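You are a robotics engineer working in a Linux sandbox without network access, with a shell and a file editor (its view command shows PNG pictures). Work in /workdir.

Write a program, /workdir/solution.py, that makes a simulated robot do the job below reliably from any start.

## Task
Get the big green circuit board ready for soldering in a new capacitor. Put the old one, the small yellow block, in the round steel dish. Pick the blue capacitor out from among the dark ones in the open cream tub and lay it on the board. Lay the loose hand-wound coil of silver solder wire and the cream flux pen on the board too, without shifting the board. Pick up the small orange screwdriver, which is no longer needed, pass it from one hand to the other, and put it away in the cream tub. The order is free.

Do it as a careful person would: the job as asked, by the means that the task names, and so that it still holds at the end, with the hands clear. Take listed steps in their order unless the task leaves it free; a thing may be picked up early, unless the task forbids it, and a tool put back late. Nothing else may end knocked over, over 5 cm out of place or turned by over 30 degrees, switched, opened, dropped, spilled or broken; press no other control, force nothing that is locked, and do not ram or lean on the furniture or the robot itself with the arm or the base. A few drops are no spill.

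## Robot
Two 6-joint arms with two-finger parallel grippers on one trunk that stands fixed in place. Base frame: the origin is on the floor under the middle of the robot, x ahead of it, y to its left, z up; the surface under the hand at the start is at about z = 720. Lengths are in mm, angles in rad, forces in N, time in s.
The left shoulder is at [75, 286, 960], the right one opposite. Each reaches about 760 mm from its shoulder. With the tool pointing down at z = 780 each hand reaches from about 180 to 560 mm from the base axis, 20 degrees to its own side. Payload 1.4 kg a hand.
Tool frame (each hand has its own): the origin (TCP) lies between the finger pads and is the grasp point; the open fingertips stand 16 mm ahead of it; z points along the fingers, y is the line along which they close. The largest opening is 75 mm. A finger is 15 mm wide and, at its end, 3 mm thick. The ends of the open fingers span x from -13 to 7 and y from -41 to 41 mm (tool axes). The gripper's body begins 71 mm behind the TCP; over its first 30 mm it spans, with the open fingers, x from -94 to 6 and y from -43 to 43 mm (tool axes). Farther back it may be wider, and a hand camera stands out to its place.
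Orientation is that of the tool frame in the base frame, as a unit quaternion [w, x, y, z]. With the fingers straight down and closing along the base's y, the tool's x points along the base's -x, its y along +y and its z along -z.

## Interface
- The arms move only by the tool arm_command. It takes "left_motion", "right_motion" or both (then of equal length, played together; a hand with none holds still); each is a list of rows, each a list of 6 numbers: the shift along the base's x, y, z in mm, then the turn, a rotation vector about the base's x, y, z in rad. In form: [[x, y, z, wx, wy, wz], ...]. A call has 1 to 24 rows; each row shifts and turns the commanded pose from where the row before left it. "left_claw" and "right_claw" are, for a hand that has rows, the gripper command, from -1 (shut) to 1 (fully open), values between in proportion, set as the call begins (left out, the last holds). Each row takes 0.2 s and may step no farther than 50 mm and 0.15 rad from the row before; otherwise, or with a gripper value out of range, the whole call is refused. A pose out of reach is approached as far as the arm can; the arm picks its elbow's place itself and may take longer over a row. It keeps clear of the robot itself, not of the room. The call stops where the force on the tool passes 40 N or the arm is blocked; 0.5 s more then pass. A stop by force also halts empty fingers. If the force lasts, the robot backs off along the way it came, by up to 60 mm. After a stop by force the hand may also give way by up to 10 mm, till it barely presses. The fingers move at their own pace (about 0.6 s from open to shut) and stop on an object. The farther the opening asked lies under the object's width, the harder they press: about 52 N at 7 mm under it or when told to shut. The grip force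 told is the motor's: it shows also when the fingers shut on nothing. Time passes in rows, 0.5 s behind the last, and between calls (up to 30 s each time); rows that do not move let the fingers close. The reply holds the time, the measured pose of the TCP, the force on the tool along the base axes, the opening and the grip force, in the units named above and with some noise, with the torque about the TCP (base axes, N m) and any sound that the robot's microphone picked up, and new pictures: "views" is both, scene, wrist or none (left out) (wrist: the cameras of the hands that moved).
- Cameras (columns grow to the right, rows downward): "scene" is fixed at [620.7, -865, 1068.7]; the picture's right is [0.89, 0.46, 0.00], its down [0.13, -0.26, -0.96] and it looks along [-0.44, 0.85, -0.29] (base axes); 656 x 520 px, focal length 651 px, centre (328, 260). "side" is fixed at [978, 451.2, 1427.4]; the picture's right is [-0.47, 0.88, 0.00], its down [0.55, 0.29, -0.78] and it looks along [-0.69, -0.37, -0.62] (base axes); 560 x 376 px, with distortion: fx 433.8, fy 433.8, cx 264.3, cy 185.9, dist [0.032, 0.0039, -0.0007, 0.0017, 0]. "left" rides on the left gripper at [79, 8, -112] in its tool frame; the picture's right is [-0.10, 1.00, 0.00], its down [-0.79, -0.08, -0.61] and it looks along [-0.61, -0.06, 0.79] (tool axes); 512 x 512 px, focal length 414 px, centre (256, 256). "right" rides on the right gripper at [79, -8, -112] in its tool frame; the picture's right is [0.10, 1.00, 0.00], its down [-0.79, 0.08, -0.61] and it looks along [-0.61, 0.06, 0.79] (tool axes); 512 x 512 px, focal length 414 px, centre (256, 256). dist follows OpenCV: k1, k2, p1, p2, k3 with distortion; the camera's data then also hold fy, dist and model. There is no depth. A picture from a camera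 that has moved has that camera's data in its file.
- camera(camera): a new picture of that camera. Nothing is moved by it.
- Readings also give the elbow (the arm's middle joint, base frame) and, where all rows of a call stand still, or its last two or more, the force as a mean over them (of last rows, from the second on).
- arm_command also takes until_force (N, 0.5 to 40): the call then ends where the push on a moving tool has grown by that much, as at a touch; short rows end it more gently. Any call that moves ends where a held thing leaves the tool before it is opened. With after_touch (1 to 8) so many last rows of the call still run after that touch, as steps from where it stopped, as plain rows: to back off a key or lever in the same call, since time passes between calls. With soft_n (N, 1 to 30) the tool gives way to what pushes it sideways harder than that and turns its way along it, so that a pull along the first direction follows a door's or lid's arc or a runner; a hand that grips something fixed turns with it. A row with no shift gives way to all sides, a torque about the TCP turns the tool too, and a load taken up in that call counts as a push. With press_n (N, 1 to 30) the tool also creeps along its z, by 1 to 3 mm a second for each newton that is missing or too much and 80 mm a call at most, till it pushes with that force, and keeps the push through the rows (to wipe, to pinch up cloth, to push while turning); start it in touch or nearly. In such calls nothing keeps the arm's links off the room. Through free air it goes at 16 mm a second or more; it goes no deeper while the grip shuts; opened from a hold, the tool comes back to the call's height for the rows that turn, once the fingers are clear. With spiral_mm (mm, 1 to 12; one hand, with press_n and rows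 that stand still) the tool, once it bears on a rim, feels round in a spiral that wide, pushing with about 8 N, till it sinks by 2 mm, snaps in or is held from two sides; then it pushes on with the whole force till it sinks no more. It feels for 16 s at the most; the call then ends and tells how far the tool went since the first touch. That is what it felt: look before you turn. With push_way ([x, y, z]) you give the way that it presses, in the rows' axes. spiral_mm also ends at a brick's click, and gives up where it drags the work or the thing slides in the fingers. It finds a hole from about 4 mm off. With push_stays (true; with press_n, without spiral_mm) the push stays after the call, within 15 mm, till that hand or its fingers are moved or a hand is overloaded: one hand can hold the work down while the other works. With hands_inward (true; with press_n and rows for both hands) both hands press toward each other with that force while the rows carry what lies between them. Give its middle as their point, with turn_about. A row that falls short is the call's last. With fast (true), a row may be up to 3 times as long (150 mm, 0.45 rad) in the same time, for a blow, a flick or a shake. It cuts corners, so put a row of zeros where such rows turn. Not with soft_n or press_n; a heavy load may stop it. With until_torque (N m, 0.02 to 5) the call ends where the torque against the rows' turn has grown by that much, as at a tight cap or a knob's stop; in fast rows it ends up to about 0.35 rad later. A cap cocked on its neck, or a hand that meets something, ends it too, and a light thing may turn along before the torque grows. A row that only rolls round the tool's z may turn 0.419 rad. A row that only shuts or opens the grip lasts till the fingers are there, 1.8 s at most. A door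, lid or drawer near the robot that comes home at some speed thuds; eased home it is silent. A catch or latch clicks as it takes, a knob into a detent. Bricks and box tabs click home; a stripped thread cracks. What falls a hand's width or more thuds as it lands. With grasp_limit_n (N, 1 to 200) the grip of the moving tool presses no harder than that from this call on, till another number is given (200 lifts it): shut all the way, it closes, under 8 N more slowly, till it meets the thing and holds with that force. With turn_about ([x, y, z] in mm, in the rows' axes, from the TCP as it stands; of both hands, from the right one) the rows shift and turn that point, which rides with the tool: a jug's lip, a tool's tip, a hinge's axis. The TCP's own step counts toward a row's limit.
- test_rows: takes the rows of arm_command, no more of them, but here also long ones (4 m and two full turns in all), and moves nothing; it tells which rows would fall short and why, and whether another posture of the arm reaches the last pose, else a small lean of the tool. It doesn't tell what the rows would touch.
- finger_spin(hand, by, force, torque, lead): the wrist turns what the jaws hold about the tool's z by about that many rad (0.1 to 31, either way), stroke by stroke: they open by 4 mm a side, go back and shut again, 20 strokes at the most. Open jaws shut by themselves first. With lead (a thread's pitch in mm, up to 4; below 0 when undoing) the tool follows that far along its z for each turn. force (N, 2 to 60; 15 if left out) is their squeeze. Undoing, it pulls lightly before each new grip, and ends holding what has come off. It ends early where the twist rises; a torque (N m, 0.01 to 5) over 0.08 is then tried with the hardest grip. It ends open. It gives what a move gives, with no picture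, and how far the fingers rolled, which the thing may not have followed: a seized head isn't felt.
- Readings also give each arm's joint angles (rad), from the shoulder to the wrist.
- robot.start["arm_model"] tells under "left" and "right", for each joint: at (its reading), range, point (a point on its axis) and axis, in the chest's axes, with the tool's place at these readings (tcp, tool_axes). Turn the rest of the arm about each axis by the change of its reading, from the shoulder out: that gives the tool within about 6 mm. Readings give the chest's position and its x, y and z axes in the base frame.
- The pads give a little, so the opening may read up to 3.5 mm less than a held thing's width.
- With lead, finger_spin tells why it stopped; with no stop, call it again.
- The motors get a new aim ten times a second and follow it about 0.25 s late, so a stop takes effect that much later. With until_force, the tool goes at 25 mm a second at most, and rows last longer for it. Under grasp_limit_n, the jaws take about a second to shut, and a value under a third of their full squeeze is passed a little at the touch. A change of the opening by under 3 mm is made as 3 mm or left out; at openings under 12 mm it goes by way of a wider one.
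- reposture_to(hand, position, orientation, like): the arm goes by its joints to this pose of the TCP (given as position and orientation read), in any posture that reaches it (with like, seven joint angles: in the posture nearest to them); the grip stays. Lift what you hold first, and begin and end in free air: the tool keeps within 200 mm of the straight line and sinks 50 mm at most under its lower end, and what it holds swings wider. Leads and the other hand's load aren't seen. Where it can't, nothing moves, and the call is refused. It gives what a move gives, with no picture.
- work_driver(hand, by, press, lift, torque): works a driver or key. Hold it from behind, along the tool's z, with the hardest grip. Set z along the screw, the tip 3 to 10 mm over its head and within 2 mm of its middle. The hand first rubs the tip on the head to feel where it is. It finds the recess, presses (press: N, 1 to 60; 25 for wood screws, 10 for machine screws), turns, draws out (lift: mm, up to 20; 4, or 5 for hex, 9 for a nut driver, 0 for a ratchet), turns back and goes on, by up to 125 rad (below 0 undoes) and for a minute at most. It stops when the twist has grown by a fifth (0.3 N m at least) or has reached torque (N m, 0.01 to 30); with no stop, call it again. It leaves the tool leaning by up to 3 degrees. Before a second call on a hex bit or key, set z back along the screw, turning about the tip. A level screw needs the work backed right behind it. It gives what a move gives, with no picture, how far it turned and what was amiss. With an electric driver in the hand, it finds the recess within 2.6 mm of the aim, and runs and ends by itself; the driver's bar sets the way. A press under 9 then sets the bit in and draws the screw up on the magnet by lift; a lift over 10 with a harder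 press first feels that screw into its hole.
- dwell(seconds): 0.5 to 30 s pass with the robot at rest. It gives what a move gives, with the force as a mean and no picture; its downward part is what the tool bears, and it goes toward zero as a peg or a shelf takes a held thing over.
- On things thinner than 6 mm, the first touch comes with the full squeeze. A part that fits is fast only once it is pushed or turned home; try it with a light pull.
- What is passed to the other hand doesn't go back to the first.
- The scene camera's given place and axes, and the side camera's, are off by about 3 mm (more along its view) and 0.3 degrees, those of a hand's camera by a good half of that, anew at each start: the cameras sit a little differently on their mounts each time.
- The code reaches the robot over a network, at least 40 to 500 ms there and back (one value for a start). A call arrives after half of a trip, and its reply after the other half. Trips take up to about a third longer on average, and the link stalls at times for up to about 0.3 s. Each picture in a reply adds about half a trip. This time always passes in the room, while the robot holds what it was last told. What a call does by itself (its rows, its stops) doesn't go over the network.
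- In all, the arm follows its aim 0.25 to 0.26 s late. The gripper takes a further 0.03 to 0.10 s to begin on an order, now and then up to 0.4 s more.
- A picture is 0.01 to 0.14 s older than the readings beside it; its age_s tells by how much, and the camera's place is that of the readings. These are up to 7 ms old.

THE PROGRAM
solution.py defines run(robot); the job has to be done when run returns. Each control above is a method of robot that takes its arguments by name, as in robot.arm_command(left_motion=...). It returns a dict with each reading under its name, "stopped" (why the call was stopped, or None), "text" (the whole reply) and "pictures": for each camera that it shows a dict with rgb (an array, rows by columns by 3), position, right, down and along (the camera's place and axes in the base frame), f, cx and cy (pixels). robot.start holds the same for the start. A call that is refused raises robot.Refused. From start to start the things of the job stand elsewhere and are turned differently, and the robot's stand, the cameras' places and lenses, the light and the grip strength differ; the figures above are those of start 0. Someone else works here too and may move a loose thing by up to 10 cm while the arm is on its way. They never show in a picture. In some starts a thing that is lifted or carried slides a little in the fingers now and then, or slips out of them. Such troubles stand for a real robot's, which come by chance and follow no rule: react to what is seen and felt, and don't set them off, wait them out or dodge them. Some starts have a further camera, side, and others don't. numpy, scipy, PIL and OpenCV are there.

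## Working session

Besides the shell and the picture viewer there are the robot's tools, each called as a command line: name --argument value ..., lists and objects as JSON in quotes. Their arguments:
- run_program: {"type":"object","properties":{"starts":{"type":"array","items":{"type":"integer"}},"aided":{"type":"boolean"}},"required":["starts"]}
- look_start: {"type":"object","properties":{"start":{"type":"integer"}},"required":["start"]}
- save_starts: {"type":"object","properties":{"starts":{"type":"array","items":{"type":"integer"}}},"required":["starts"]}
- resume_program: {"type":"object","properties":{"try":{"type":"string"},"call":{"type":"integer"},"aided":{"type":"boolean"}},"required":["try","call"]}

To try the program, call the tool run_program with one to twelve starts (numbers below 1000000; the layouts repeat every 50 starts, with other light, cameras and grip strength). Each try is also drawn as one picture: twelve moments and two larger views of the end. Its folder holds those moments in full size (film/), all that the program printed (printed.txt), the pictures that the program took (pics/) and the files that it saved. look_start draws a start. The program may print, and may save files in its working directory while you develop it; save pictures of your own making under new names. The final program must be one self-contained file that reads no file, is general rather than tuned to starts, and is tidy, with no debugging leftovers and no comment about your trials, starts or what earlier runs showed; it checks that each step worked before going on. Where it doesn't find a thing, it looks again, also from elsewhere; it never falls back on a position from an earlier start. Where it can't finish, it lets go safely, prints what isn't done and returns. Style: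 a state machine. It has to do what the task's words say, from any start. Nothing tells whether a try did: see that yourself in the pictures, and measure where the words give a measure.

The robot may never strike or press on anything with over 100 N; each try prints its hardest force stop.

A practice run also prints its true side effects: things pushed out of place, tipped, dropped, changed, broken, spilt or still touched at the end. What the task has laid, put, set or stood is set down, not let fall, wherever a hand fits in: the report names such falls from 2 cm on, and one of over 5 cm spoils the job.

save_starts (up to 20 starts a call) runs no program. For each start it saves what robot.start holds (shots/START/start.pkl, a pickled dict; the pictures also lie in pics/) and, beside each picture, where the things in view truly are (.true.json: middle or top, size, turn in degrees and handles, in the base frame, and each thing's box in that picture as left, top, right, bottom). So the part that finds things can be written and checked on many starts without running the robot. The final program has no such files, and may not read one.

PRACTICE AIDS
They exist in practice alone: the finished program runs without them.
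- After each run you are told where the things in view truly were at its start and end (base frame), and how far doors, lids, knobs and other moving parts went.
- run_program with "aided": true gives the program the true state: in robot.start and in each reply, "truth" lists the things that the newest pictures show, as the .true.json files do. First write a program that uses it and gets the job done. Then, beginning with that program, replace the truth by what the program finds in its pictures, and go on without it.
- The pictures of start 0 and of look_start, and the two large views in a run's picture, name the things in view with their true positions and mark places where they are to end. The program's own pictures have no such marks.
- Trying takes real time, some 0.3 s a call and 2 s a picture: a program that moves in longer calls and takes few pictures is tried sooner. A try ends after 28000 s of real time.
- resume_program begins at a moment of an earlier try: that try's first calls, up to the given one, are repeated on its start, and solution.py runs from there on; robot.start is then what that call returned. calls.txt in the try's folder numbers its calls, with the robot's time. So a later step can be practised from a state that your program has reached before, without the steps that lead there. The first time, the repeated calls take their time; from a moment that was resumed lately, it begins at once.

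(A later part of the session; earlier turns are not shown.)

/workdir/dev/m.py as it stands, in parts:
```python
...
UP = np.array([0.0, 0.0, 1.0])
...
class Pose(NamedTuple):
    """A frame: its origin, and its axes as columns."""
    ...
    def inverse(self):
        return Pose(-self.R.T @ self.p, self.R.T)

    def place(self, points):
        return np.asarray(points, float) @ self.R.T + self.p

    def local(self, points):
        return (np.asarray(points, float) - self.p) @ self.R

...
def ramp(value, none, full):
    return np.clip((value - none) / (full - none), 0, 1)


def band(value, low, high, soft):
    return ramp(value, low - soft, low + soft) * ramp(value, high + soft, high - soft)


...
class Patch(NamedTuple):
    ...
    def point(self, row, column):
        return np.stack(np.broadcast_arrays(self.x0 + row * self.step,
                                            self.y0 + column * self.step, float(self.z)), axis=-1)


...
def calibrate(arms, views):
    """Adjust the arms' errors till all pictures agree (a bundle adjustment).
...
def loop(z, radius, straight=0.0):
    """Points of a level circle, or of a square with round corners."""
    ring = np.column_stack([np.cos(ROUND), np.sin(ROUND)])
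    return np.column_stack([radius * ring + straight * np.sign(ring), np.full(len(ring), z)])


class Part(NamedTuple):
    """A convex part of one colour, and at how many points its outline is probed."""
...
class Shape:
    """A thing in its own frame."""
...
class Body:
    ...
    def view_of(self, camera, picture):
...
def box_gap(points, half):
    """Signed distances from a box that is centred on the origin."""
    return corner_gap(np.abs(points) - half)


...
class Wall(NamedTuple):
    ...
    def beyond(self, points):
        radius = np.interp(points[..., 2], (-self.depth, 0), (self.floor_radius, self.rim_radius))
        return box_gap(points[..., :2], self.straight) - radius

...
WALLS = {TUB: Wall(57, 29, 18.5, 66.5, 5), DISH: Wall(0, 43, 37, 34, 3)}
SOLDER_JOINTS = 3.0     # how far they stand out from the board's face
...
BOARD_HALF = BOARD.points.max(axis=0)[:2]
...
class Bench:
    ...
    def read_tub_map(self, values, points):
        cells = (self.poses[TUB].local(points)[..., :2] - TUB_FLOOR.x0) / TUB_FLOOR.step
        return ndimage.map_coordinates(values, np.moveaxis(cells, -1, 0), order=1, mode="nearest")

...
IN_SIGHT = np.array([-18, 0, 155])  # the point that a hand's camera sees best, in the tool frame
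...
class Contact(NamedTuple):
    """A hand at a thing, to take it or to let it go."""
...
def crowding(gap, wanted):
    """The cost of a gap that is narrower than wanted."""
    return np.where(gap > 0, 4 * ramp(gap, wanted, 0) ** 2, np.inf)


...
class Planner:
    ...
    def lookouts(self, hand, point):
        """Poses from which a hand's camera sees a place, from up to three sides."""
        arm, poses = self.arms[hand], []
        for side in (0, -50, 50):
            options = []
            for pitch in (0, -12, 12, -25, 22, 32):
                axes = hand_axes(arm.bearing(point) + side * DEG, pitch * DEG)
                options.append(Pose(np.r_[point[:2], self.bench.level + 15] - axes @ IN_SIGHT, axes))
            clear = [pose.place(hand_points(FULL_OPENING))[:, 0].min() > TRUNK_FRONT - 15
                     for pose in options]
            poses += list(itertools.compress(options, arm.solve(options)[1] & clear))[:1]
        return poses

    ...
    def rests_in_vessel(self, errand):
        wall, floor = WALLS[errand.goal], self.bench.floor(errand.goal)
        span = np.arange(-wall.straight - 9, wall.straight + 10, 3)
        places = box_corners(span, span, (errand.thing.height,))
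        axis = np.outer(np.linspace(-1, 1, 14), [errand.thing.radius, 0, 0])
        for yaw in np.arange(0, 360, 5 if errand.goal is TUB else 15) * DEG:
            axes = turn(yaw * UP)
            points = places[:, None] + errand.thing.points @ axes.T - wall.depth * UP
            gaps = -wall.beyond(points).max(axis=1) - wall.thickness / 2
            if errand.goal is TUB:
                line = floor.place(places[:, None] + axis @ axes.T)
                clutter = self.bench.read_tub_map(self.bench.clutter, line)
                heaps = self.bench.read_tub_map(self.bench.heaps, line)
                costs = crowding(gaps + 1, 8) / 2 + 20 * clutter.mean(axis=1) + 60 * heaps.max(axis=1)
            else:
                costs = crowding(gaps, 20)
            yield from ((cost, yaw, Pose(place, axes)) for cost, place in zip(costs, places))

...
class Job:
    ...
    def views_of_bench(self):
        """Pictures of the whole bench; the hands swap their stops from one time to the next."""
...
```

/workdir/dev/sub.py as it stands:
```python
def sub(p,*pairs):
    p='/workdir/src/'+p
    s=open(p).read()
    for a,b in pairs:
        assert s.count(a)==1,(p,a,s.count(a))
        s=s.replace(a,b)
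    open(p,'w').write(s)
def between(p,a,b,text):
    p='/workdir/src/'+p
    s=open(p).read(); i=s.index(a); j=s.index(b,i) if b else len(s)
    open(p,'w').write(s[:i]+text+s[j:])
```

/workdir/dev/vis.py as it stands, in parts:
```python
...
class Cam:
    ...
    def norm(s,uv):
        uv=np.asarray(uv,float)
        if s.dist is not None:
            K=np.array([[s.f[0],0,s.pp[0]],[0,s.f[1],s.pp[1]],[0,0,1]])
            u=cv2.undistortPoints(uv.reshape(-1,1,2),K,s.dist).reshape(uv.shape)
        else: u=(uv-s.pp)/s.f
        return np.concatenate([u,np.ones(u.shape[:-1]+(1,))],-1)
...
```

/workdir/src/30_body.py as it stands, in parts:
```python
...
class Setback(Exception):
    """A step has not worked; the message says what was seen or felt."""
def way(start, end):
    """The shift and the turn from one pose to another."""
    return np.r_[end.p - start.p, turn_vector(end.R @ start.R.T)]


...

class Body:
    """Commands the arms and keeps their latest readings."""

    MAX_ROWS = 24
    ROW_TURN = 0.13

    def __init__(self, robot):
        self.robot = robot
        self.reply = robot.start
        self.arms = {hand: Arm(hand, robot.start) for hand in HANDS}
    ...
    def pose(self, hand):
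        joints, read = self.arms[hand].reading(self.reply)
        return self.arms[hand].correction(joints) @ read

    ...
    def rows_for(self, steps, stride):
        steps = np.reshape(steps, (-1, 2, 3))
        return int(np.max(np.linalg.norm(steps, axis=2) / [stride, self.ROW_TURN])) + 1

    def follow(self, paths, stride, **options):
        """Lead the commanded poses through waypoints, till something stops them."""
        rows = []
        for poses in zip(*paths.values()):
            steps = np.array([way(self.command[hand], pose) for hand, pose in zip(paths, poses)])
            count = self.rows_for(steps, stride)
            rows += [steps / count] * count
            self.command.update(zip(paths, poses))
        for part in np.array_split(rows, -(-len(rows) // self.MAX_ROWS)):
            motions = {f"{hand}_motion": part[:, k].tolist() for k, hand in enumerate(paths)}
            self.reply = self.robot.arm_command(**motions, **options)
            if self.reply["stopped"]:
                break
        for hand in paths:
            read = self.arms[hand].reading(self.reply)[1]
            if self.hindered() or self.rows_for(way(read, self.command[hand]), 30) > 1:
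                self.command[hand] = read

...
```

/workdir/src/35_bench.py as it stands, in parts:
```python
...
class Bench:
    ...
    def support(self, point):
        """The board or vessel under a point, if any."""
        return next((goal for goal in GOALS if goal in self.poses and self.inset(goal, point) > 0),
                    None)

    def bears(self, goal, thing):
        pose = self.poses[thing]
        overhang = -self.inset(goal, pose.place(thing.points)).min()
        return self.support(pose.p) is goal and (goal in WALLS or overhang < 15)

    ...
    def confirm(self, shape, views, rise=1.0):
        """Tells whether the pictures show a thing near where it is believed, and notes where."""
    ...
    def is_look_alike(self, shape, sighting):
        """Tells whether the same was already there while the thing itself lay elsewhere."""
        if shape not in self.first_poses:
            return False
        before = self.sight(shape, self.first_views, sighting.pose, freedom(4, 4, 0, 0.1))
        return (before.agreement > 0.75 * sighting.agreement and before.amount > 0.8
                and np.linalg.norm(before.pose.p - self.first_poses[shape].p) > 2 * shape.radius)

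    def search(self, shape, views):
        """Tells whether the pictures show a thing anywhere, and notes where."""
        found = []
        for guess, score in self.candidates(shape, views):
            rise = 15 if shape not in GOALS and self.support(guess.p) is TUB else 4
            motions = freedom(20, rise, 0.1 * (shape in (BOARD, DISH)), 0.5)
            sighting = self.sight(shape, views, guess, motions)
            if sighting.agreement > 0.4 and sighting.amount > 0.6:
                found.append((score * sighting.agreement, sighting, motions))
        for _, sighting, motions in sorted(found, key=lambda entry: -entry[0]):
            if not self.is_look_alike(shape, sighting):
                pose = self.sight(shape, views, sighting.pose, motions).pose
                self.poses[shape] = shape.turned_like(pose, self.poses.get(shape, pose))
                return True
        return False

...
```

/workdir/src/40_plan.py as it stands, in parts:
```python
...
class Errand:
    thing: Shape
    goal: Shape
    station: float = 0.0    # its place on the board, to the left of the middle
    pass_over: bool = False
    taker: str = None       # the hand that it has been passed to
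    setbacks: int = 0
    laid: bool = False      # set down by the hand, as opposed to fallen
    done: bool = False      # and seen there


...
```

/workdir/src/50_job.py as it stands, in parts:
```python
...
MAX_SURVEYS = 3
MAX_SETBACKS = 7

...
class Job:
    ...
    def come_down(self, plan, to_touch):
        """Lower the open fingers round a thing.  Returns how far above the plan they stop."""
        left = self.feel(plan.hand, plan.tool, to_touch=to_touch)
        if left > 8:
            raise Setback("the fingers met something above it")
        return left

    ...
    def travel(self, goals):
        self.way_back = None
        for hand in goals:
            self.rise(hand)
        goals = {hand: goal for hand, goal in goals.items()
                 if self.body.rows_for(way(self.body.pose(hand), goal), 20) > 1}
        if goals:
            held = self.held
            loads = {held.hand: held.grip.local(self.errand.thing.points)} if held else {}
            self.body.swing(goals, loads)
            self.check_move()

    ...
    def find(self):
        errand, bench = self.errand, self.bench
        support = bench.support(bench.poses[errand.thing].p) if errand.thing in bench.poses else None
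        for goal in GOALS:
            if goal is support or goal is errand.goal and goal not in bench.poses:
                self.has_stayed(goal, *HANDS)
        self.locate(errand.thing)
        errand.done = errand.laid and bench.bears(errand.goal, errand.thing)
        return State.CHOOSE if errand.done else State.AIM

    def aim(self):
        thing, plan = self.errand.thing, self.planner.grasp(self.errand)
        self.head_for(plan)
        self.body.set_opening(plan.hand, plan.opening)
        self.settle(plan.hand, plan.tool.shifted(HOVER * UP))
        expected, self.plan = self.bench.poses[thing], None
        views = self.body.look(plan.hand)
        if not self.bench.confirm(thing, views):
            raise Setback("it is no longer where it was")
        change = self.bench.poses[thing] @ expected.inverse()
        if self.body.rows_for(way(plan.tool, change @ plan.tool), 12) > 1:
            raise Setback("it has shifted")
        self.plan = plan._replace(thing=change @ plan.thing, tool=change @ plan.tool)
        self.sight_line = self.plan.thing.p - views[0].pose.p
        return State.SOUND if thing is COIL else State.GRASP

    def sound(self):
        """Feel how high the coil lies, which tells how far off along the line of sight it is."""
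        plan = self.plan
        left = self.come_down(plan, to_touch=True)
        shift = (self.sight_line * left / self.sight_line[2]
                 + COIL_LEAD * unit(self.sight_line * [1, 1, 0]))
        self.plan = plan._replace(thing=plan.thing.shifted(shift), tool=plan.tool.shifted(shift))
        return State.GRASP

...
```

```bash
cd /workdir/dev; cp -r ../src old/src_016; cat > e.py <<'E'
from sub import *
sub('35_bench.py',
("""        return (before.agreement > 0.75 * sighting.agreement and before.amount > 0.8
""","""        return (before.agreement > 0.6 * sighting.agreement and before.amount > 0.8
"""),
("found.append((score * sighting.agreement, sighting, motions))",
 "merit = score * sighting.agreement * min(sighting.amount, 1.5)\n                found.append((merit, sighting, motions))"))
sub('40_plan.py',
("""    setbacks: int = 0
    laid""","""    setbacks: int = 0
    found_at: Pose = None   # by the latest search
    steady: bool = False    # whether the search before had found it at the same place
    laid"""))
sub('50_job.py',
("MAX_SETBACKS = 7","MAX_SETBACKS = 9"),
("""        if left > 8:
""","""        if left > max(8, 2 * self.errand.thing.height - 6):
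"""),
("""        errand.done = errand.laid and bench.bears(errand.goal, errand.thing)
""","""        before, errand.found_at = errand.found_at, bench.poses[errand.thing]
        errand.steady = before is not None and self.is_near(before, errand.found_at, 6)
        errand.done = (errand.laid or errand.steady) and bench.bears(errand.goal, errand.thing)
"""),
("""        if not self.bench.confirm(thing, views):
            raise Setback("it is no longer where it was")
        change = self.bench.poses[thing] @ expected.inverse()
        if self.body.rows_for(way(plan.tool, change @ plan.tool), 12) > 1:
            raise Setback("it has shifted")
        self.plan = plan._replace(thing=change @ plan.thing, tool=change @ plan.tool)
""","""        seen = self.bench.confirm(thing, views)
        change = self.bench.poses[thing] @ expected.inverse()
        if seen and self.is_near(plan.tool, change @ plan.tool, 12):
            plan = plan._replace(thing=change @ plan.thing, tool=change @ plan.tool)
        elif not self.errand.steady:
            raise Setback("it has shifted" if seen else "it is no longer where it was")
        self.plan = plan
"""),
("""        left = self.come_down(plan, to_touch=True)
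""","""        left = self.come_down(plan, to_touch=self.bench.support(plan.thing.p) is None)
"""),
("""                 if self.body.rows_for(way(self.body.pose(hand), goal), 20) > 1}""",
 """                 if not self.is_near(self.body.pose(hand), goal, 20)}"""),
)
s=open('/workdir/src/50_job.py').read().replace('self.is_near','is_near'); open('/workdir/src/50_job.py','w').write(s)
sub('30_body.py',
("""class Body:
""","""def is_near(a, b, distance):
    \"\"\"Tells whether two poses lie within a distance and are turned about alike.\"\"\"
    step = way(a, b)
    return np.linalg.norm(step[:3]) < distance and np.linalg.norm(step[3:]) < 0.13


class Body:
"""),
("self.rows_for(way(read, self.command[hand]), 30) > 1","not is_near(read, self.command[hand], 30)"))
E
python e.py; cd ..; awk 'length>100{print FILENAME":"FNR": "$0}' src/*.py
```

```text
src/10_core.py:239:     "orange": lambda h, s, v: band(h, 12, 27, 2) * ramp(s, 0.42, 0.54) * ramp(s * s * v, 0.08, 0.15),
src/25_see.py:85: TUB = Shape("tub", (Part("pale", np.vstack([loop(0, 31, 59), loop(-5, 31, 59), loop(-69, 20, 57)])),),
src/25_see.py:200:         around = [(gap <= gaps.min(axis=0)) & (gap > 3) & (gap < 3 + rim)] + [hole] * hole.any().item()
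src/35_bench.py:62:         return -(WALLS[goal].beyond(local) if goal in WALLS else box_gap(local[..., :2], BOARD_HALF))
src/35_bench.py:69:         return Pose(pose.place((-WALLS[goal].depth if goal in WALLS else SOLDER_JOINTS) * UP), pose.R)
src/35_bench.py:168:         return sighting.agreement > 0.3 and np.linalg.norm(sighting.pose.p - self.poses[goal].p) < 10
src/40_plan.py:111:                 options.append(Pose(np.r_[point[:2], self.bench.level + 15] - axes @ IN_SIGHT, axes))
src/40_plan.py:177:                 costs = crowding(gaps + 1, 8) / 2 + 20 * clutter.mean(axis=1) + 60 * heaps.max(axis=1)
src/40_plan.py:215:                 contacts.append(Contact(cost + extra, held.hand, held.hold, rest @ roll, rest @ grip,
src/50_job.py:214:         views = bench.first_views or [body.view_of(*item) for item in body.reply["pictures"].items()]
src/50_job.py:232:         support = bench.support(bench.poses[errand.thing].p) if errand.thing in bench.poses else None
```

```bash
cd /workdir/dev; cat > e.py <<'E'
from sub import *
sub('10_core.py',
("""    "orange": lambda h, s, v: band(h, 12, 27, 2) * ramp(s, 0.42, 0.54) * ramp(s * s * v, 0.08, 0.15),
""","""    "orange": lambda h, s, v: (band(h, 12, 27, 2) * ramp(s, 0.42, 0.54)
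                               * ramp(s * s * v, 0.08, 0.15)),
"""))
sub('25_see.py',
("""TUB = Shape("tub", (Part("pale", np.vstack([loop(0, 31, 59), loop(-5, 31, 59), loop(-69, 20, 57)])),),
""","""TUB = Shape("tub",
            (Part("pale", np.vstack([loop(0, 31, 59), loop(-5, 31, 59), loop(-69, 20, 57)])),),
"""),
("""        around = [(gap <= gaps.min(axis=0)) & (gap > 3) & (gap < 3 + rim)] + [hole] * hole.any().item()
""","""        fringe = (gap <= gaps.min(axis=0)) & (gap > 3) & (gap < 3 + rim)
        around = [fringe, hole] if shape.hole else [fringe]
"""))
sub('35_bench.py',
("""        return -(WALLS[goal].beyond(local) if goal in WALLS else box_gap(local[..., :2], BOARD_HALF))
""","""        if goal in WALLS:
            return -WALLS[goal].beyond(local)
        return -box_gap(local[..., :2], BOARD_HALF)
"""),
("""        return Pose(pose.place((-WALLS[goal].depth if goal in WALLS else SOLDER_JOINTS) * UP), pose.R)
""","""        rise = -WALLS[goal].depth if goal in WALLS else SOLDER_JOINTS
        return Pose(pose.place(rise * UP), pose.R)
"""),
("""        return sighting.agreement > 0.3 and np.linalg.norm(sighting.pose.p - self.poses[goal].p) < 10
""","""        shift = np.linalg.norm(sighting.pose.p - self.poses[goal].p)
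        return sighting.agreement > 0.3 and shift < 10
"""))
sub('40_plan.py',
("""        arm, poses = self.arms[hand], []
""","""        arm, target, poses = self.arms[hand], np.r_[point[:2], self.bench.level + 15], []
"""),
("Pose(np.r_[point[:2], self.bench.level + 15] - axes @ IN_SIGHT, axes)","Pose(target - axes @ IN_SIGHT, axes)"),
("""                clutter = self.bench.read_tub_map(self.bench.clutter, line)
                heaps = self.bench.read_tub_map(self.bench.heaps, line)
                costs = crowding(gaps + 1, 8) / 2 + 20 * clutter.mean(axis=1) + 60 * heaps.max(axis=1)
""","""                clutter = self.bench.read_tub_map(self.bench.clutter, line).mean(axis=1)
                heaps = self.bench.read_tub_map(self.bench.heaps, line).max(axis=1)
                costs = crowding(gaps + 1, 8) / 2 + 20 * clutter + 60 * heaps
"""),
("""                contacts.append(Contact(cost + extra, held.hand, held.hold, rest @ roll, rest @ grip,
                                        opening))
""","""                contacts.append(Contact(cost + extra, held.hand, held.hold,
                                        rest @ roll, rest @ grip, opening))
"""))
sub('50_job.py',
("""        views = bench.first_views or [body.view_of(*item) for item in body.reply["pictures"].items()]
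        bench.first_views = views
        views += self.views_of_bench()
        sightings = calibrate(list(body.arms.values()), views)
""","""        if not bench.first_views:
            bench.first_views = [body.view_of(*item) for item in body.reply["pictures"].items()]
        bench.first_views += self.views_of_bench()
        sightings = calibrate(list(body.arms.values()), bench.first_views)
"""),
("""        support = bench.support(bench.poses[errand.thing].p) if errand.thing in bench.poses else None
""","""        last = bench.poses.get(errand.thing)
        support = bench.support(last.p) if last else None
"""))
E
python e.py; cd ..; awk 'length>100{print FILENAME":"FNR": "$0}' src/*.py; sh dev/mk.sh; python -m pyflakes dev/m.py 2>&1 | head; cd dev; python t_s.py '014*' | tail -12
```

```text
python3.13: No module named pyflakes
 13 yel  1 a98 89/0 |blu  1 a86 67/0 |coi  3 a86 62/14|flu  0 a84 66/0 |scr  2 a96 66/28|ste  1 a94 79/0 |tub  0 a90 45/0 |cir  7 a81 53/0 
 24 yel  2 a87 73/0 |blu  4 a76 59/0 |coi  4 a81 41/0 |flu  1 a70 45/11|scr  1 a78 47/25|ste  3 a79 53/0 |tub  2 a75 40/0 |cir  0 a76 49/0 
 26 yel  4 a95 80/0 |blu  2 a94 76/0 |coi  4 a86 51/0 |flu  3 a70 55/0 |scr  1 a88 74/28|ste  3 a79 61/0 |tub  4 a89 46/0 |cir  5 a82 54/4 
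 58 yel  2 a89 72/0 |blu  1 a87 68/0 |coi  1 a84 59/23|flu  2 a66 35/0 |scr  3 a79 52/18|ste  2 a91 72/0 |tub  2 a88 50/0 |cir  2 a81 53/0 
 60 yel  1 a93 81/0 |blu  2 a85 68/0 |coi  5 a85 58/16|flu  1 a71 56/0 |scr  2 a83 56/22|ste  1 a88 72/0 |tub  1 a91 53/0 |cir  5 a77 53/8 
 61 yel  1 a94 79/0 |blu  1 a90 70/21|coi  3 a88 56/18|flu  1 a81 67/0 |scr  1 a96 69/31|ste  2 a97 71/0 |tub  1 a91 50/0 |cir  3 a79 46/4 
 64 yel  1 a98 89/0 |blu  1 a86 67/0 |coi  3 a78 47/14|flu  2 a82 60/0 |scr  1 a82 56/22|ste  2 a86 66/0 |tub  1 a90 52/0 |cir  2 a76 49/0 
 65 yel  1 a94 80/0 |blu  2 a80 63/0 |coi  4 a91 57/0 |flu  0 a77 61/0 |scr  3 a88 51/31|ste  1 a77 56/0 |tub  1 a92 60/0 |cir  7 a79 52/0 
 66 yel  1 a95 81/0 |blu  2 a79 59/0 |coi  3 a85 51/21|flu  1 a79 59/0 |scr  1 a91 75/30|ste  1 a84 59/0 |tub  1 a89 55/0 |cir  9 a80 55/0 
 67 yel  1 a95 84/0 |blu  3 a82 64/0 |coi  6 a88 58/12|flu  2 a78 64/0 |scr  2 a94 72/34|ste  1 a94 76/0 |tub  1 a88 43/0 |cir  5 a80 54/6 
```

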